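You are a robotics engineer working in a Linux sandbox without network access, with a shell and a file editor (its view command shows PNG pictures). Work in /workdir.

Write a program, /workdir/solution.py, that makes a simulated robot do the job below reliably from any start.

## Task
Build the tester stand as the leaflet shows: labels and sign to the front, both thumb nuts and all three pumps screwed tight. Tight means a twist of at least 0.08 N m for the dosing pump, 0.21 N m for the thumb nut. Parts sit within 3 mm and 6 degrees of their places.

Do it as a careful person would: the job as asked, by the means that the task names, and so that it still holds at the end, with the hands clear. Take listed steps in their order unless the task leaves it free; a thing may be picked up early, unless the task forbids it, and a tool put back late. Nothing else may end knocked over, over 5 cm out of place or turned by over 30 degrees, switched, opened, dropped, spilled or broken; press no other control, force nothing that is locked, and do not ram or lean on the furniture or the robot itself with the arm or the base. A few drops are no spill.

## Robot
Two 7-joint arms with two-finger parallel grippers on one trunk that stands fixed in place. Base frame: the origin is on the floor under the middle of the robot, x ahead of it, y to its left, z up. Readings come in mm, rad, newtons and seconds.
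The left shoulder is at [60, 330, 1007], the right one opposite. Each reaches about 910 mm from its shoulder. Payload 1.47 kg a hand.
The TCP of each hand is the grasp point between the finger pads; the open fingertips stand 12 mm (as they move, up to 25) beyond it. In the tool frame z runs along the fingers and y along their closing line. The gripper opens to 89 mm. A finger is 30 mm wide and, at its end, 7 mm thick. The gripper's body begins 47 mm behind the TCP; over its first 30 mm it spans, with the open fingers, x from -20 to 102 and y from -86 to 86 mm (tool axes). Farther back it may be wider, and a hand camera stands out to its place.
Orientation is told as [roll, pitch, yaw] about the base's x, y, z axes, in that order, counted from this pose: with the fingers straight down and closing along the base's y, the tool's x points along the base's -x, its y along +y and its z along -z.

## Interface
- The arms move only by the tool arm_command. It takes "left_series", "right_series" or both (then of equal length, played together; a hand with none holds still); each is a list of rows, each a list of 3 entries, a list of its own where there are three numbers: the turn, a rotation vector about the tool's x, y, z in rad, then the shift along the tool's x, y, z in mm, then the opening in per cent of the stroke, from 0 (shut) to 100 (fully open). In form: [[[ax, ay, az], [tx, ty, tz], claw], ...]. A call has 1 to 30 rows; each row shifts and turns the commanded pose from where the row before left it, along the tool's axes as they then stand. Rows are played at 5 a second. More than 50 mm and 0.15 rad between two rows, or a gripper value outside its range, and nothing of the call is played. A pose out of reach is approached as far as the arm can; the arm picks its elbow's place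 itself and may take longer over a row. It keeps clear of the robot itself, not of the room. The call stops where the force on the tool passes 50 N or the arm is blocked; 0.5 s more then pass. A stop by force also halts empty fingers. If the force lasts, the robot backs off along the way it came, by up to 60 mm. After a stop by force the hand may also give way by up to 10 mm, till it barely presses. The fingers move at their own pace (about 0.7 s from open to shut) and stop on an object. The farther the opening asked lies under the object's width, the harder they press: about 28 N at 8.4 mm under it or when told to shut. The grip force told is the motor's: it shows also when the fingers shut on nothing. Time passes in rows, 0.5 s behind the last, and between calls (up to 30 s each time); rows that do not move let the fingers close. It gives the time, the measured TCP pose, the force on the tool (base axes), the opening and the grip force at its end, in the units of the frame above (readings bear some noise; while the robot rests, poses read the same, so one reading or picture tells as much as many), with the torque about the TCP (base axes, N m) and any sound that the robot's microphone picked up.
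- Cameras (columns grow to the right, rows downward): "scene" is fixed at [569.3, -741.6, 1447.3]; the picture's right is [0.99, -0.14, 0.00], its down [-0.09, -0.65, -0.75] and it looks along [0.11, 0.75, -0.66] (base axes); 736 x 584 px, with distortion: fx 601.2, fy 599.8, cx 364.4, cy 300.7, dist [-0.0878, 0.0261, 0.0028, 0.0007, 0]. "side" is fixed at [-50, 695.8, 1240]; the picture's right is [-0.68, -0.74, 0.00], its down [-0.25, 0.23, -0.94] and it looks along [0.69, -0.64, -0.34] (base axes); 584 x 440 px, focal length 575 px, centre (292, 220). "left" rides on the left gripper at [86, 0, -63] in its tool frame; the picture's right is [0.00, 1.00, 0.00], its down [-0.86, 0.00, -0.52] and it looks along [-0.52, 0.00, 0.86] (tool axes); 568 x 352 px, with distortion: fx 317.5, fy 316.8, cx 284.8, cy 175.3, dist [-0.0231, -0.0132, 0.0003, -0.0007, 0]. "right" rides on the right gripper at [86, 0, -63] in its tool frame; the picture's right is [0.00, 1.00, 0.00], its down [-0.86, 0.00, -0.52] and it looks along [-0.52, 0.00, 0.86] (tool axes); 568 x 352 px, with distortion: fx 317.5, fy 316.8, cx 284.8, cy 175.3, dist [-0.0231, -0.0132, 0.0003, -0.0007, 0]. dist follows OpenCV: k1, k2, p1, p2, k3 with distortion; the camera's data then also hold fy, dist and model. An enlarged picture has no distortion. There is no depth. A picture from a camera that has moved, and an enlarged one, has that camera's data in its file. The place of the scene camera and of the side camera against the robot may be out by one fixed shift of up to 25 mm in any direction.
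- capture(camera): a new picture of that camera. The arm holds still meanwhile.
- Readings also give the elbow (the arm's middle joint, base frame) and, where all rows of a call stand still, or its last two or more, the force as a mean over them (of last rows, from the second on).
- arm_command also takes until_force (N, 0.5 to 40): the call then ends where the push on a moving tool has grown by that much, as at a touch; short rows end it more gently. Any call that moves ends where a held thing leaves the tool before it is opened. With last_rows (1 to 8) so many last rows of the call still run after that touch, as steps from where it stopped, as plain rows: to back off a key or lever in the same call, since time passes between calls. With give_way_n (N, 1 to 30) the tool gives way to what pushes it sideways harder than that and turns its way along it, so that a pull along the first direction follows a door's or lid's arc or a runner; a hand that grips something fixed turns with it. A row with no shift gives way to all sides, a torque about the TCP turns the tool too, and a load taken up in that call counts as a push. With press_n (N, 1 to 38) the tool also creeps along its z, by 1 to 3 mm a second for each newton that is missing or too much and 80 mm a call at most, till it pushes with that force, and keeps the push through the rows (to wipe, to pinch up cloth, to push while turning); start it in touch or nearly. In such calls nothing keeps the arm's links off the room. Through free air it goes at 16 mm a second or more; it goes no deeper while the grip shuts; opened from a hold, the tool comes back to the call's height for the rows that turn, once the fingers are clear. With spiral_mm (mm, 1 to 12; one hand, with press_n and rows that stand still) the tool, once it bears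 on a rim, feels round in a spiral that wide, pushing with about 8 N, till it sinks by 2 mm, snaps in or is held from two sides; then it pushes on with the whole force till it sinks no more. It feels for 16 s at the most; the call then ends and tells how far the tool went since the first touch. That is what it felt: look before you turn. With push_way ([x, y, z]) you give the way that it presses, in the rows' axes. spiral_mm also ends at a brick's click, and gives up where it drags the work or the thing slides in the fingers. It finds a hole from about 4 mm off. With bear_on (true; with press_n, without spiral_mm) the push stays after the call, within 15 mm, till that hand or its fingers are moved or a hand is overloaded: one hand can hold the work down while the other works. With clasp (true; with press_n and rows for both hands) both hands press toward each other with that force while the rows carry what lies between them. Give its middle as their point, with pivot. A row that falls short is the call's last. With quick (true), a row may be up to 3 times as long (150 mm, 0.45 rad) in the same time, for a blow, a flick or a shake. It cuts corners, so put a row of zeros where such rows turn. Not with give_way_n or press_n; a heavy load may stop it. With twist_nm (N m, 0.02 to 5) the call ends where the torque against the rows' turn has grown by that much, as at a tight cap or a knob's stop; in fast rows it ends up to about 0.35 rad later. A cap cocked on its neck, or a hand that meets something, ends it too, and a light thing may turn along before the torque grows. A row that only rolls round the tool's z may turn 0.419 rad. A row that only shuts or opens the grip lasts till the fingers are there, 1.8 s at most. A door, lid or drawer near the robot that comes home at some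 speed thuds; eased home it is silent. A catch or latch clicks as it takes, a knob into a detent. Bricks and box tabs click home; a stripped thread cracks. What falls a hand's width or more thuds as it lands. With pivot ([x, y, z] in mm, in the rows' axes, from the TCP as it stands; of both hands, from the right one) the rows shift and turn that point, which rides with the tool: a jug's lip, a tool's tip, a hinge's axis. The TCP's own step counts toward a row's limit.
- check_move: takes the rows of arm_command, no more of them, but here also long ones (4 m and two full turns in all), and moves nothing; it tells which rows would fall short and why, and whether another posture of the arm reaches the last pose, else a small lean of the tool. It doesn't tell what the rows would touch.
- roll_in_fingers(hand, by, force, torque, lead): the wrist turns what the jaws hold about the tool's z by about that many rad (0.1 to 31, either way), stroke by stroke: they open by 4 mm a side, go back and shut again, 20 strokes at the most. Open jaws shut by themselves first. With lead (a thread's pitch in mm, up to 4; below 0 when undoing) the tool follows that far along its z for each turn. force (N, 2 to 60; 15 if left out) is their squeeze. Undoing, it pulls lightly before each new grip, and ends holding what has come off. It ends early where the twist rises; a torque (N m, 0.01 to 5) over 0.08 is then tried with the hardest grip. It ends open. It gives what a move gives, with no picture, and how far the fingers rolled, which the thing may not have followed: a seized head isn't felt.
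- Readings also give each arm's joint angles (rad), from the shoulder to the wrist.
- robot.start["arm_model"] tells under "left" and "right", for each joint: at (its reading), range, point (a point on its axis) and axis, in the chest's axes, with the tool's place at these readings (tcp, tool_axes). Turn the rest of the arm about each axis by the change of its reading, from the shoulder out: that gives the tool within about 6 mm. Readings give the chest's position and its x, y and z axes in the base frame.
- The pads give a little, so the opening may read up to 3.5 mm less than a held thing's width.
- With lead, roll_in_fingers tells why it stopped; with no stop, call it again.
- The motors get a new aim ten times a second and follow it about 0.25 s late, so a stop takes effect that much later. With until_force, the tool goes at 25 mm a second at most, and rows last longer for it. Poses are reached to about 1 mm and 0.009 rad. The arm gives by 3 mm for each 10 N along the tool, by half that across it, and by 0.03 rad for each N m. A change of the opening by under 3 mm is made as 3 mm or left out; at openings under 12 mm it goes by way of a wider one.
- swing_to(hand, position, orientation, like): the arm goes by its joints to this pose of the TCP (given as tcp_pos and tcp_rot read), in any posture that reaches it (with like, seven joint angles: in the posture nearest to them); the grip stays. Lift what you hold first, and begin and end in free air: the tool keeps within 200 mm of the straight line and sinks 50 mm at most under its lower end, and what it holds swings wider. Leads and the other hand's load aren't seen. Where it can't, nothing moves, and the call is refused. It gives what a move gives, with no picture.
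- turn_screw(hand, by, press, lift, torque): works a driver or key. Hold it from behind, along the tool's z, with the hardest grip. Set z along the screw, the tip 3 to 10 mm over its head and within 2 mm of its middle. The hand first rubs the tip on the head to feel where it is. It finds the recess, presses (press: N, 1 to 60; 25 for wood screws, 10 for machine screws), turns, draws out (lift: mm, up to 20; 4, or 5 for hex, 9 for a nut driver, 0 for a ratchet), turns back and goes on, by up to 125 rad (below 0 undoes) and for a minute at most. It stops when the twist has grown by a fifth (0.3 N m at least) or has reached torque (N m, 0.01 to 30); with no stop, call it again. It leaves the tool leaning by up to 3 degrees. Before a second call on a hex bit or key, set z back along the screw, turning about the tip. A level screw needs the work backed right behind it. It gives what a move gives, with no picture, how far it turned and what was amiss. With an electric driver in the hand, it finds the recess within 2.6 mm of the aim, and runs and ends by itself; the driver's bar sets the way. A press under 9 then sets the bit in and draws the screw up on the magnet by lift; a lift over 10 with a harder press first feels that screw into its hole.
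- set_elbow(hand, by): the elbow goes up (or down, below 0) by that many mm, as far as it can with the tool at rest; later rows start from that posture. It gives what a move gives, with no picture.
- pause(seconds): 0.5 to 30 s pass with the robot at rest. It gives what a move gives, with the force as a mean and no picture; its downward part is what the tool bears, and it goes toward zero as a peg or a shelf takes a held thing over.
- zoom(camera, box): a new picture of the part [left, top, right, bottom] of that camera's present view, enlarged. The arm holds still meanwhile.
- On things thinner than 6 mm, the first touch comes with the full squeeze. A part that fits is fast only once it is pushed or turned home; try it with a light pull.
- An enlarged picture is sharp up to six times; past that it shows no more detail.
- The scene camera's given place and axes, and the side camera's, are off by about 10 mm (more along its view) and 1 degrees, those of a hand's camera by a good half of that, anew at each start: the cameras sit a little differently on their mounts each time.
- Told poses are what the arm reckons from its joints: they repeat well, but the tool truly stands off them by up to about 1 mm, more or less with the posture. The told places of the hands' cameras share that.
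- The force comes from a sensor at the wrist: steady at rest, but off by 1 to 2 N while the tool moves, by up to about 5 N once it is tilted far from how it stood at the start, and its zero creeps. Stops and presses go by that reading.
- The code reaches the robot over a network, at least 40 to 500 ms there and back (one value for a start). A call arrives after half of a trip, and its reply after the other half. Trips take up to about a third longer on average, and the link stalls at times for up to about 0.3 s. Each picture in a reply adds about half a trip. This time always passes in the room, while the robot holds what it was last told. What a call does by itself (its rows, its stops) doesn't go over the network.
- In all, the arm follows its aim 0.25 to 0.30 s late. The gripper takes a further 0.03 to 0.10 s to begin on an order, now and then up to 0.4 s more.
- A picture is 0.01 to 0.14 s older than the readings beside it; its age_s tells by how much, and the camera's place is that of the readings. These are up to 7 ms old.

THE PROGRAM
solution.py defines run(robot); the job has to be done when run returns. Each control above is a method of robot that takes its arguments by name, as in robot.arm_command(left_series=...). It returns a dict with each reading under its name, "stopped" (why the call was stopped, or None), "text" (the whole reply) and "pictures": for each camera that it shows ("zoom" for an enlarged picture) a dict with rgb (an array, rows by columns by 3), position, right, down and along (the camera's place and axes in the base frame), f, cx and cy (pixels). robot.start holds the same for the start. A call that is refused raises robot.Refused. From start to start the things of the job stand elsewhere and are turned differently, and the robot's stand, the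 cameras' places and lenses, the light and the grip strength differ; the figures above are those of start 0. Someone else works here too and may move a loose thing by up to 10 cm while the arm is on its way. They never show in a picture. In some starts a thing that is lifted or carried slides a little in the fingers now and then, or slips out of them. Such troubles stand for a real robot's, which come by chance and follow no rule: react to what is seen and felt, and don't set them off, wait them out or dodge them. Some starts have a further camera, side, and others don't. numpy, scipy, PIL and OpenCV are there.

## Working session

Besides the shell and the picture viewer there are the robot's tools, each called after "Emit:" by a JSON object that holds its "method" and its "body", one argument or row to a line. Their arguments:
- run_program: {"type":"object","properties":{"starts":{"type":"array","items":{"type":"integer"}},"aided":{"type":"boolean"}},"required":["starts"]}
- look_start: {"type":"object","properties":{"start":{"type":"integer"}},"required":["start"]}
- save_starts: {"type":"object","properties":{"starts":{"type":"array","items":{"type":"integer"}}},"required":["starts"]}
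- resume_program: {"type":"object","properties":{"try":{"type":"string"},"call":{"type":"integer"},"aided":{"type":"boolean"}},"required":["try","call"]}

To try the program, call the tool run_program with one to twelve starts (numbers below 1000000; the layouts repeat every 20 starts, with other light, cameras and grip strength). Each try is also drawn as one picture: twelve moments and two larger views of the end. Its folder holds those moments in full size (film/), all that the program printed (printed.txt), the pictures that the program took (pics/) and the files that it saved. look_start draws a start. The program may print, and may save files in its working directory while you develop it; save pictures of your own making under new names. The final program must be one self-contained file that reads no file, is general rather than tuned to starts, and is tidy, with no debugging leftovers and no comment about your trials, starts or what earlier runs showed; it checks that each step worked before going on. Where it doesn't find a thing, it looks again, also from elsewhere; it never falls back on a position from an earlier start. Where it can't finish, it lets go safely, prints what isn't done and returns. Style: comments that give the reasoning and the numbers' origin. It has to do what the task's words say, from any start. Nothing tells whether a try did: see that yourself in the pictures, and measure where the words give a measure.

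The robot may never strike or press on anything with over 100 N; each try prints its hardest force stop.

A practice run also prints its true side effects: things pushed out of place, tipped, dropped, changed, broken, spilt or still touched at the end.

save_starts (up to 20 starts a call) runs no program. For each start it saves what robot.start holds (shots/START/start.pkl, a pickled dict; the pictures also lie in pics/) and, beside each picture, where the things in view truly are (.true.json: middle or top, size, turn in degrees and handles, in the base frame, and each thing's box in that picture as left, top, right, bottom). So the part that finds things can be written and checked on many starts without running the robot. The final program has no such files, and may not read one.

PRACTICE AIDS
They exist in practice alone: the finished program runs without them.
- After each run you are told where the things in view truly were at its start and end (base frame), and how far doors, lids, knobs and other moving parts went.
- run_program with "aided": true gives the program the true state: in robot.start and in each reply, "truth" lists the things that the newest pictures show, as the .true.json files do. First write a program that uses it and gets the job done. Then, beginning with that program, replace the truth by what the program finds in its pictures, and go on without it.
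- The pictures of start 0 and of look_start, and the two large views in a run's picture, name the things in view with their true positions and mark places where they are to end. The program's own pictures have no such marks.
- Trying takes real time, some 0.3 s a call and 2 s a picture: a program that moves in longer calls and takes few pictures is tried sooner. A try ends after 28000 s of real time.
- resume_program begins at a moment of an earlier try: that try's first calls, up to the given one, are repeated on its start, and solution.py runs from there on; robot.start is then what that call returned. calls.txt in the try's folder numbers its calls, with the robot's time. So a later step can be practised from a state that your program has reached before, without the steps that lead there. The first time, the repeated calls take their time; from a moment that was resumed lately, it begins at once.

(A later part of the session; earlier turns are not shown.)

```bash
cd /workdir && cat src/d_arm.py src/f_scene.py
```

```text
# --------------------------------------------------------------------------------------------
# One arm
# --------------------------------------------------------------------------------------------

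STROKE = 88.8           # full opening, as it reads
WRIST = 247.0           # from the TCP back to the sixth joint's axis (arm model)
WRIST_OFFSET = 76.0     # from that axis sideways to the seventh joint's (arm model)
REACH = 646.0           # upper arm plus forearm are 648.7 in the arm model; the elbow must not go straight
NEAREST = 180.0         # nor may it fold up fully
ROLL_LIMIT = 168.0      # the last joint ends at 175 degrees
SHORT_OF = "it fell short of its pose"


class Trouble(Exception):
    """A step did not go as it should. The message says what was seen or felt."""


class Hopeless(Exception):
    """Trouble that another try will not mend."""


class Hand:
    """An arm with its gripper and camera. Moves are given as poses and sent as rows from the measured pose."""

    def __init__(self, robot, name):
        self.robot, self.name, self.side = robot, name, 1 if name == "left" else -1
        self.shoulder = vec(*robot.start["chest position"]) + vec(60, 330 * self.side, 0)
        self.offset = np.zeros(3)       # added to the told place, so that both arms agree on where things are
        self.read(robot.start)
        self.opening, self.load = STROKE, None
        self.idle = 0.0                 # what the torque about the vertical read before the last grip: its zero creeps
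        picture = robot.start["pictures"][name]
        axes = np.array([picture["right"], picture["down"], picture["along"]], float).T
        self.mount = self.pose.inv @ Pose(picture["position"], Rotation.from_matrix(axes).as_matrix())

    def read(self, reply):
        angles = Rotation.from_euler("xyz", reply[self.name + "_tcp_rot"])
        self.pose = Pose(self.offset + reply[self.name + "_tcp_pos"], angles.as_matrix() @ DOWN)
        self.force, self.moment = vec(*reply[self.name + "_wrist_force"]), vec(*reply[self.name + "_moment"])
        self.width, self.joints = reply[self.name + "_width"], reply[self.name + "_joint angles"]
        self.elbow = self.offset + reply[self.name + "_elbow"]

    def rebase(self, shift, shots):
        """Shift all that this arm has told and will tell about its place."""
        self.offset, self.shoulder, self.pose = self.offset + shift, self.shoulder + shift, self.pose.shifted(shift)
        for shot in shots:
            shot.tool = shot.tool.shifted(shift * (shot.hand is self))

    def look(self):
        return Shot(self.robot.capture(camera=self.name)["pictures"][self.name], self)

    # Reach. The shoulder's three joints meet in a point, so all depends on the way from there to the wrist.

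    def to_wrist(self, pose):
        """That way, in the tool's axes."""
        return pose.R.T @ (pose.p - self.shoulder) - WRIST * EZ

    def stretch(self, pose):
        """How far apart the shoulder and the forearm's end have to be."""
        x, y, z = self.to_wrist(pose)
        return math.hypot(z, math.hypot(x, y) - WRIST_OFFSET)

    def roll(self, pose):
        """The last joint's angle in degrees: 0 with the camera on the side away from the shoulder."""
        x, y, _ = self.to_wrist(pose)
        roll = math.degrees(math.atan2(y, x))
        if pose is self.pose:       # near the joint's ends only its reading tells which end it is
            roll += 360 * round((self.side * math.degrees(self.joints[6]) - roll) / 360)
        return roll

    @property
    def flipped(self):
        """Whether the wrist has bent over to its other side, where `roll` and `stretch` don't hold."""
        return self.joints[5] < 0

    def reaches(self, pose):
        return NEAREST <= self.stretch(pose) <= REACH + 0.5 and abs(self.roll(pose)) <= ROLL_LIMIT

    def foot(self):
        """The point that has to keep to its path, in the tool's frame: the load's foot, or the fingertips."""
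        return self.load.pose(self.load.foot) if self.load else EZ * tip_reach(self.width)

    def eased(self, pose, about=None):
        """The pose, tipped toward the shoulder by as little as it takes to come within reach (30 degrees at most).

        It tips about a point in the tool's frame, the foot if none is given.
        """
        if self.stretch(pose) <= REACH:
            return pose
        about, axis = pose(self.foot() if about is None else about), unit(np.cross(pose(-WRIST * EZ) - self.shoulder, EZ))
        low, high, best = 0.0, math.radians(30), pose
        for _ in range(9):
            tip = turn(axis * (low + high) / 2)
            tipped = Pose(about + tip @ (pose.p - about), tip @ pose.R)
            if self.stretch(tipped) <= REACH:
                high, best = (low + high) / 2, tipped
            else:
                low = (low + high) / 2
        return best

    def manages(self, pose, play, about):
        """Whether the arm comes to a pose with the tool tipped by no more than `play` degrees."""
        eased = self.eased(pose, about)
        return self.reaches(eased) and angle_between(pose, eased) <= play

    # Moves

    def line(self, start, goal, step, angle):
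        """Eased poses along a straight line. They turn about the vertical the way that the last joint allows."""
        _, _, qz, qw = Rotation.from_matrix(goal.R @ start.R.T).as_quat()
        twist = 2 * math.degrees(math.atan2(qz, qw))
        twist += 360 * round((self.roll(goal) - self.roll(start) - twist) / 360)
        rest = turn_of(start.R.T @ rz(-twist) @ goal.R)
        n = max(np.linalg.norm(goal.p - start.p) / step, math.hypot(twist, math.degrees(np.linalg.norm(rest))) / angle)
        shares = np.linspace(0, 1, max(1, math.ceil(n)) + 1)[1:]
        return [self.eased(Pose(start.p + (goal.p - start.p) * t, rz(twist * t) @ start.R @ turn(rest * t)))
                for t in shares]

    def play(self, poses, **options):
        """Send poses as rows, 30 to a call. Gives the reason if the arm stopped."""
        claw, rows = 100 * min(max(self.opening / STROKE, 0), 1), []
        for a, b in zip([self.pose] + poses, poses):
            spin, shift = turn_of(a.R.T @ b.R), a.R.T @ (b.p - a.p)
            limit = 0.41 if np.abs(spin[:2]).max() < 1e-6 else 0.148        # of a row, as is the 50 mm
            n = max(1, math.ceil(max(np.linalg.norm(spin) / limit, np.linalg.norm(shift) / 49)))
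            rows += [[(spin / n).tolist(), (turn(-spin * k / n) @ shift / n).tolist(), claw] for k in range(n)]
        for first in range(0, len(rows), 30):
            reply = self.robot.arm_command(**{self.name + "_series": rows[first:first + 30]}, **options)
            self.read(reply)
            if reply["stopped"] or "out of reach" in reply["text"]:
                return reply["stopped"] or SHORT_OF
        return None

    def go(self, *goals, step=40.0, angle=7.5, **options):
        """Go through poses. A row that stands still at each lets the arm, which lags by 0.3 s, get there."""
        poses = []
        for a, b in zip((self.pose,) + goals, goals):
            poses += self.line(a, b, step, angle)
            poses += poses[-1:]
        return self.play(poses, **options)

    def move(self, *goals, **pace):
        """Go where nothing should be in the way."""
        stopped = self.go(*goals, **pace)
        if stopped:
            raise Trouble("the %s hand stopped: %s" % (self.name, stopped))

    def settle(self, goal, tolerance=0.6):
        """Go to a pose. Friction in the joints leaves about 0.5 mm by chance, so a miss is tried again.

        A miss of over 2.5 mm means that something is in the way, and trying again would press on it.
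        """
        goal, point = self.eased(goal), self.foot()
        self.move(goal, step=15.0)
        for _ in range(3):
            if not tolerance < np.linalg.norm(goal(point) - self.pose(point)) < 2.5:
                break
            self.move(goal)

    def feel(self, goal, force=4.0):
        """Go to a pose gently; True if something is in the way.

        The force reading wavers in motion and ends some moves in free air, so a touch counts only if a
        second, slower try from 2 mm back ends at the same place.
        """
        way, last, step = unit(goal.p - self.pose.p), None, 4.0
        for _ in range(8):
            stopped = self.go(goal, step=step, until_force=force)
            if not stopped:
                return False
            if "as was asked" not in stopped:
                raise Trouble("the %s hand stopped: %s" % (self.name, stopped))
            if last is not None and (self.pose.p - last) @ way < 1.0:
                break
            last, step = self.pose.p, 2.0
            self.move(self.pose.shifted(-2 * way))
        return True

    def press(self, force, **options):
        """Push straight down."""
        self.play([self.pose] * 3, press_n=force, push_way=(self.pose.R.T @ -EZ).tolist(), **options)

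    def twist(self, degrees, pace, lead=(), **options):
        """Turn the tool clockwise about its own axis: first through the `lead` angles, then `pace` degrees to a row."""
        n = max(1, math.ceil(abs(degrees) / pace))
        angles = list(lead) + [a for a in degrees * np.r_[1:n + 1, n] / n if not lead or a > lead[-1]]
        return self.play([self.pose @ Pose(R=rz(angle)) for angle in angles], **options)

    def set_opening(self, opening):
        self.opening = opening
        self.play([self.pose])

    def swing(self, goal):
        """Go to a pose by the joints, into the posture with the elbow up in which `roll` and `stretch` hold."""
        x, y, _ = goal.p - self.shoulder
        like = [-self.side * math.atan2(y, x), 0.2, 0.0, 1.6, 0.0, 1.3, self.side * math.radians(self.roll(goal))]
        angles = Rotation.from_matrix(goal.R @ DOWN).as_euler("xyz")
        try:
            self.read(self.robot.swing_to(hand=self.name, position=(goal.p - self.offset).tolist(),
                                          orientation=angles.tolist(), like=like))
        except self.robot.Refused as refusal:
            raise Trouble("the %s arm can't swing there: %s" % (self.name, refusal))

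    def viewpoint(self, target, yaw, slope, distance):
        """The tool pose from which the camera looks at a point, `slope` degrees off straight down."""
        axes = hand_axes(yaw, slope - 31)       # the camera is tipped 31 degrees toward the fingers
        return Pose(target - axes @ (self.mount.p + distance * self.mount.R[:, 2]), axes)


# --------------------------------------------------------------------------------------------
# The bench: what stands where, how the hands get about, and where they look
# --------------------------------------------------------------------------------------------

MARGIN = 15.0           # kept from everything on free paths; the arm strays by a few mm at speed
FRONT = 500.0           # the bench's front edge
BENCH = 740.0           # the bench's height as a first guess; the survey measures it under the base


def hand_solids(width):
    """The gripper with its camera and wrist, in the tool's frame, measured on pictures of it."""
    half, tip = width / 2, tip_reach(width)
    span = max(60, half + 42)
    solids = [Box((-20, 20), (-span, span), (-78, -40)), Box((20, 102), (-25, 25), (-100, -47)),
              Box((-53, 53), (-60, 60), (-150, -78)), Rod(0, 0, 55, (-250, -150))]
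    for s in (1, -1):
        for low, high, thickness in ((0, 6, 9), (6, 40, 16), (40, 50, 27), (50, 64, 40)):
            solids.append(Box((-15, 15), (s * half, s * (half + thickness)), (tip - high, tip - low)))
    return solids


@functools.lru_cache(maxsize=None)
def hand_points(width):
    """Points on the hand: close on the fingers' ends, which pass walls of 3.5 mm, wider apart elsewhere."""
    return np.concatenate([surface([s], 3.2 if s.hi[2] > 0 else 9.0) for s in hand_solids(width)])


class Scene:
    def __init__(self, robot):
        self.hands = [Hand(robot, "left"), Hand(robot, "right")]
        self.bench = BENCH
        self.base, self.tray, self.plate, self.sign = Base(), Tray(), Plate(), Sign()
        self.bottles = {"yellow": Bottle("yellow", yellow), "green": Bottle("green", green),
                        "orange": Bottle("orange", orange)}
        self.nuts = [Nut("thumb nut") for _ in STUDS]
        self.pumps = [Pump("dosing pump") for _ in POCKETS]
        # In the order in which they are looked for: a large part hides a small one of its colour.
        self.parts = [self.sign, *self.bottles.values(), self.plate, self.tray, *self.pumps, *self.nuts]
        self.fixtures, self.parked = [], set()

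    def things(self):
        return [p for p in [self.base] + self.parts if p.pose is not None and not p.lost] + self.fixtures

    def stand(self):
        return [self.base] + [p for p in self.parts if p.holder is self.base and not p.lost]

    def other(self, hand):
        return self.hands[hand is self.hands[0]]

    # Keeping clear

    def obstacles(self, hand, but=None):
        """What a hand may run into. The far end of the bench isn't surveyed, so it counts as taken."""
        room = [Box((FRONT - 20, 1500), (-1000, 1000), (self.bench - 40, self.bench)), Box((890, 1500), (-1000, 1000), (0, 1500))]
        things = [t for t in self.things() if t.holder is not hand and t is not but] + [Thing("room", room, pose=Pose())]
        other = self.other(hand)
        if other in self.parked or other.load not in (None, but):       # else it will go aside first
            forearm = other.pose(-WRIST * EZ) - other.elbow
            axes = turn(unit(np.cross(EZ, forearm)) * math.acos(unit(forearm)[2]))
            things += [Thing("other hand", hand_solids(other.width), pose=other.pose),
                       Thing("other arm", [Rod(0, 0, 75, (0, np.linalg.norm(forearm) + 50))], pose=Pose(other.elbow, axes))]
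        return things

    def clearances(self, hand, poses, opening, but=None, loaded=True):
        """For each pose, the gap between the hand with its load and all else, up to a little over the margin."""
        cloud = hand_points(round(opening))
        if hand.load and loaded:
            cloud = np.concatenate([cloud, hand.load.pose(surface(hand.load.solids, 6.0))])
        points = np.array([pose(cloud) for pose in poses])
        gaps = np.full(len(poses), MARGIN + 5)
        lows, highs = points.min(1), points.max(1)
        for thing in self.obstacles(hand, but):
            corners = thing.place()(thing.corners)
            low, high = corners.min(0) - MARGIN - 5, corners.max(0) + MARGIN + 5
            for i in np.flatnonzero(((highs > low) & (lows < high)).all(1)):
                near = points[i][((points[i] > low) & (points[i] < high)).all(1)]
                if len(near):
                    gaps[i] = min(gaps[i], thing.distance(near).min())
        return gaps

    def route(self, hand, goal):
        """Poses to go through to a goal: the cheapest way that keeps the margin, over things or before them."""
        start, opening = hand.pose, hand.width if hand.load else max(hand.width, hand.opening)

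        def cost(way):
            """Its length. With a load that counts the more, the farther this would fall and the nearer the edge it is."""
            points = np.array([pose(hand.foot()) for pose in (start,) + way])
            x, _, z = (points[1:] + points[:-1]).T / 2
            # A thing that falls over ends up to its own height and some 60 mm away.
            risk = (z - self.bench) / 50 + np.maximum(FRONT + 60 + hand.load.hi[2] - x, 0) / 25 if hand.load else 0 * x
            return np.linalg.norm(np.diff(points, axis=0), axis=1) @ (1 + risk)

        ways = [(goal,)]
        for rise in (0, 25, 55, 100, 160):
            top = max(start.p[2], goal.p[2]) + rise
            for lane in (900, 650, 610, 570, 480):
                out, before = (Pose((min(p.p[0], lane), p.p[1], top), p.R) for p in (start, goal))
                ways.append((out, before, goal))
                if hand.load and not rise:      # away from the edge first, or low along the lane and up only before the goal
                    for first in (out, out.shifted(EX * np.clip(before.p[0] - out.p[0], 0, 70))):
                        ways += [(first, before, goal)]
                        ways += [(first.up(-h), before.up(-h), before, goal) for h in np.arange(top - start.p[2], 20, -25)]
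        ends = self.clearances(hand, [start, hand.eased(goal)], opening)
        best, best_way = -MARGIN / 2, None
        for way in sorted(ways, key=cost):
            poses = [p for a, b in zip((start,) + way, way) for p in hand.line(a, b, 18.0, 9.0)]
            if not all(hand.reaches(p) for p in poses[1:]):
                continue
            # The ends may lie closer to things than the margin; it is asked for by degrees from there.
            needed = np.full(len(poses), MARGIN)
            for end, gap in zip((start, goal), ends):
                away = np.array([np.linalg.norm(p.p - end.p) + angle_between(p, end) for p in poses])
                needed = np.minimum(needed, gap - 1 + 0.2 * away)
            spare = (self.clearances(hand, poses, opening) - needed).min()
            if spare > best:
                best, best_way = spare, way
            if spare >= 0:
                break
        if best_way is None:
            raise Trouble("the %s hand has no clear way" % hand.name)
        return best_way

    def travel(self, hand, goal):
        """Bring a hand to a pose on a clear way. The other one, if it is empty, goes aside first."""
        if not self.other(hand).load:
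            self.park(self.other(hand))
        if not hand.load and (hand.flipped or max(abs(hand.joints[0]), abs(hand.joints[2])) > 1.9):
            self.park(hand)
        for first in (True, False):
            self.parked.discard(hand)
            try:
                return hand.move(*self.route(hand, goal), step=30.0 if hand.load else 45.0)
            except Trouble as trouble:
                if not (first and hand.flipped and SHORT_OF in str(trouble)):
                    raise
                self.park(hand)

    def park(self, hand):
        """To the hand's own side, before the bench and above the tallest part.

        The first and third joint wind up against each other when the upper arm passes the vertical,
        till one is at its end. Here there is room to unwind them, and to bring a flipped wrist back.
        """
        if hand not in self.parked:
            rest = Pose(hand.shoulder + vec(420, 70 * hand.side, 15), hand_axes(180))
            hand.move(*self.route(hand, Pose(rest.p, hand.pose.R) if hand.flipped else rest), step=45.0)
            if hand.flipped or abs(hand.joints[2]) > 1.0 or angle_between(hand.pose, rest) > 5:
                hand.swing(rest)
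            self.parked.add(hand)

    # Looking

    def view(self, target, yaw, slope, distance):
        """A list of one shot of a point from about this direction; empty if no free hand gets there."""
        hands = sorted((h for h in self.hands if not h.load), key=lambda h: np.linalg.norm(h.shoulder - target) + 150 * (h in self.parked))
        for off in (0, 15, -15, 30, -30):
            for hand in hands:
                pose = hand.viewpoint(target, yaw + off, slope, distance)
                if hand.manages(pose, 0.0, EZ) and self.clearances(hand, [pose], STROKE)[0] > MARGIN:
                    hand.opening = STROKE
                    try:
                        self.travel(hand, pose)
                    except Trouble:
                        continue
                    return [hand.look()]
        return []

    def survey(self):
        """Find the base, calibrate both hand cameras on it, and find the parts.

        Nothing is known yet, so these views are all from above the height of the tallest part.
        """
        shots = []
        for hand in self.hands:
            pose = hand.viewpoint(vec(630, 290 * hand.side, BENCH + 50), 12 * hand.side, 44, 380)
            hand.swing(pose)
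            hand.move(pose)
            shots.append(hand.look())
        for hand in self.hands:
            side = hand.side
            hand.move(hand.viewpoint(vec(690, 0, BENCH + 30), 0, 33, 300))
            views = [hand.look()]
            find_fingers(hand, [s for s in shots + views if s.hand is hand])
            if self.base.pose is None:
                found = candidates(views, self.base, [Pose((0, 0, BENCH))], [], BENCH)
                if not found:
                    raise Trouble("the base is not in the middle of the bench")
                self.base.pose = found[0][1]
            for point, yaw, slope in (((-15, 0, 30), 150, 14), ((-10, 20 * side, 30), -100, 33)):
                hand.move(hand.viewpoint(self.base.pose(point), yaw * side, slope, 260))
                views.append(hand.look())
            first = self.base.pose
            if calibrate(hand, views, self.base, []) < SURE:
                raise Trouble("the base does not look as it should")
            if hand is self.hands[1]:
                # The arms may differ by 4 mm on where the base is. All places are kept as the first one has them.
                hand.rebase(first.p - self.base.pose.p, shots + views)
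                self.base.pose = first
            hand.move(hand.pose.shifted(vec(-60, 0, 60)), hand.viewpoint(vec(640, 290 * side, BENCH + 50), 100 * side, 25, 330))
            shots += [views[1], hand.look()]
            self.park(hand)
        self.bench = self.base.pose.p[2]
        for part in self.parts:
            part.pose = find(shots, part, self.things(), self.bench)
            part.lost = part.pose is None
        for part in self.parts:
            if part.lost:
                self.locate(part)
        self.set_fixtures()
        for bottle in self.bottles.values():
            self.read_label(bottle, shots)

    def set_fixtures(self):
        """The plate's rest, the sign's holder and the pumps' rack lie under the parts that come in them."""
        for part in self.parts:
            part.home = part.pose
        row = sorted((pump.pose.p for pump in self.pumps), key=lambda p: p[1])
        along = row[-1] - row[0]
        rack = Pose(np.mean(row, 0), rz(math.degrees(math.atan2(-along[0], along[1]))))
        self.fixtures = [
            Thing("rest", [Box((-27, 27), (-122, 122), (-16, -12)), Box((-24, 24), (100, 108), (-12, 0)),
                           Box((-24, 24), (-108, -100), (-12, 0))], pose=self.plate.pose),
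            Thing("holder", [Box((-12, 12), (-90, 90), (-6, 22)), Box((-12, 12), (-100, 100), (-6, 0))], pose=self.sign.pose),
            Thing("rack", [Box((-20, 20), (-100, 100), (-92, 0)), Box((-20, 20), (-116, 116), (-92, -86))], pose=rack)]

    def locate(self, part):
        """Find a part anew, however it lies: round its last place, along the whole bench, then all that from other sides."""
        spots = [vec(640, y, self.bench) for y in (-400, -200, 0, 200, 400)]
        if part.pose is not None:
            last = vec(*part.place()(part.middle)[:2], self.bench)
            spots = [last] + sorted(spots, key=lambda p: np.linalg.norm(p - last))
        part.holder, part.pose, part.lost = None, None, True
        if isinstance(part, Bottle):
            part.label.drawn = False
        # On the bench, on the base or another low thing, on top of the stand, or in its fixture.
        stances = [stance.up(self.bench + height) for height in (0, FLOOR, SHOULDER + 5) for stance in part.stances]
        stances += [Pose((0, 0, self.bench + part.fixture))] * (part.fixture > 0)
        rounds = ((0, 35, 380), (100, 25, 350)), ((-50, 40, 300), (160, 15, 300)), ((30, 60, 300), (-90, 30, 300))
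        for sides, spot in itertools.product(rounds, spots):
            side, others, tried = 1 if spot[1] > 0 else -1, self.things(), []
            shots = [shot for yaw, slope, distance in sides for shot in self.view(spot, yaw * side, slope, distance)]
            for _, rough in candidates(shots, part, stances, others, self.bench) if shots else []:
                if len(tried) == 3 or any(np.linalg.norm(rough(part.middle) - middle) < 60 for middle in tried):
                    continue
                tried.append(rough(part.middle))
                rough = find_fallen(shots, part, rough, others, self.bench)
                if rough is None:
                    continue
                # From afar, neither its height nor which way up it lies is sure.
                part.pose, part.lost = rough, False
                distance = 170 + 0.4 * np.linalg.norm(part.hi - part.lo)
                closer = [shot for yaw in (60, -60, 170) for shot in self.view(rough(part.middle), yaw, 35, distance)]
                part.pose = find_fallen(closer + shots[:3 - len(closer)], part, rough, others, self.bench)
                part.lost = part.pose is None
                if not part.lost:
                    if isinstance(part, Bottle):
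                        self.read_label(part, closer)
                    return
        part.pose = None
        raise Hopeless("the %s is nowhere to be seen" % part.name)

    def read_label(self, bottle, shots):
        """Turn a bottle's model to its label, looking at one side after another till that is seen."""
        bottle.label.drawn = False
        sides = [bottle.pose.R @ rz(90 * k) @ EX for k in range(4)]
        for yaw in sorted((math.degrees(math.atan2(y, x)) for x, y, _ in sides), key=abs) + [None]:
            if face_label(shots, bottle, self.things(), self.bench):
                bottle.label.drawn = True
                return
            if yaw is not None:
                closer = self.view(bottle.pose((0, 0, 50)), yaw, 45, 240)
                if closer:
                    home_in(closer, bottle, bottle.pose, np.linspace(-12, 12, 7), self.things())
                shots = shots + closer
        raise Trouble("the label of the %s can't be seen" % bottle.name)
```

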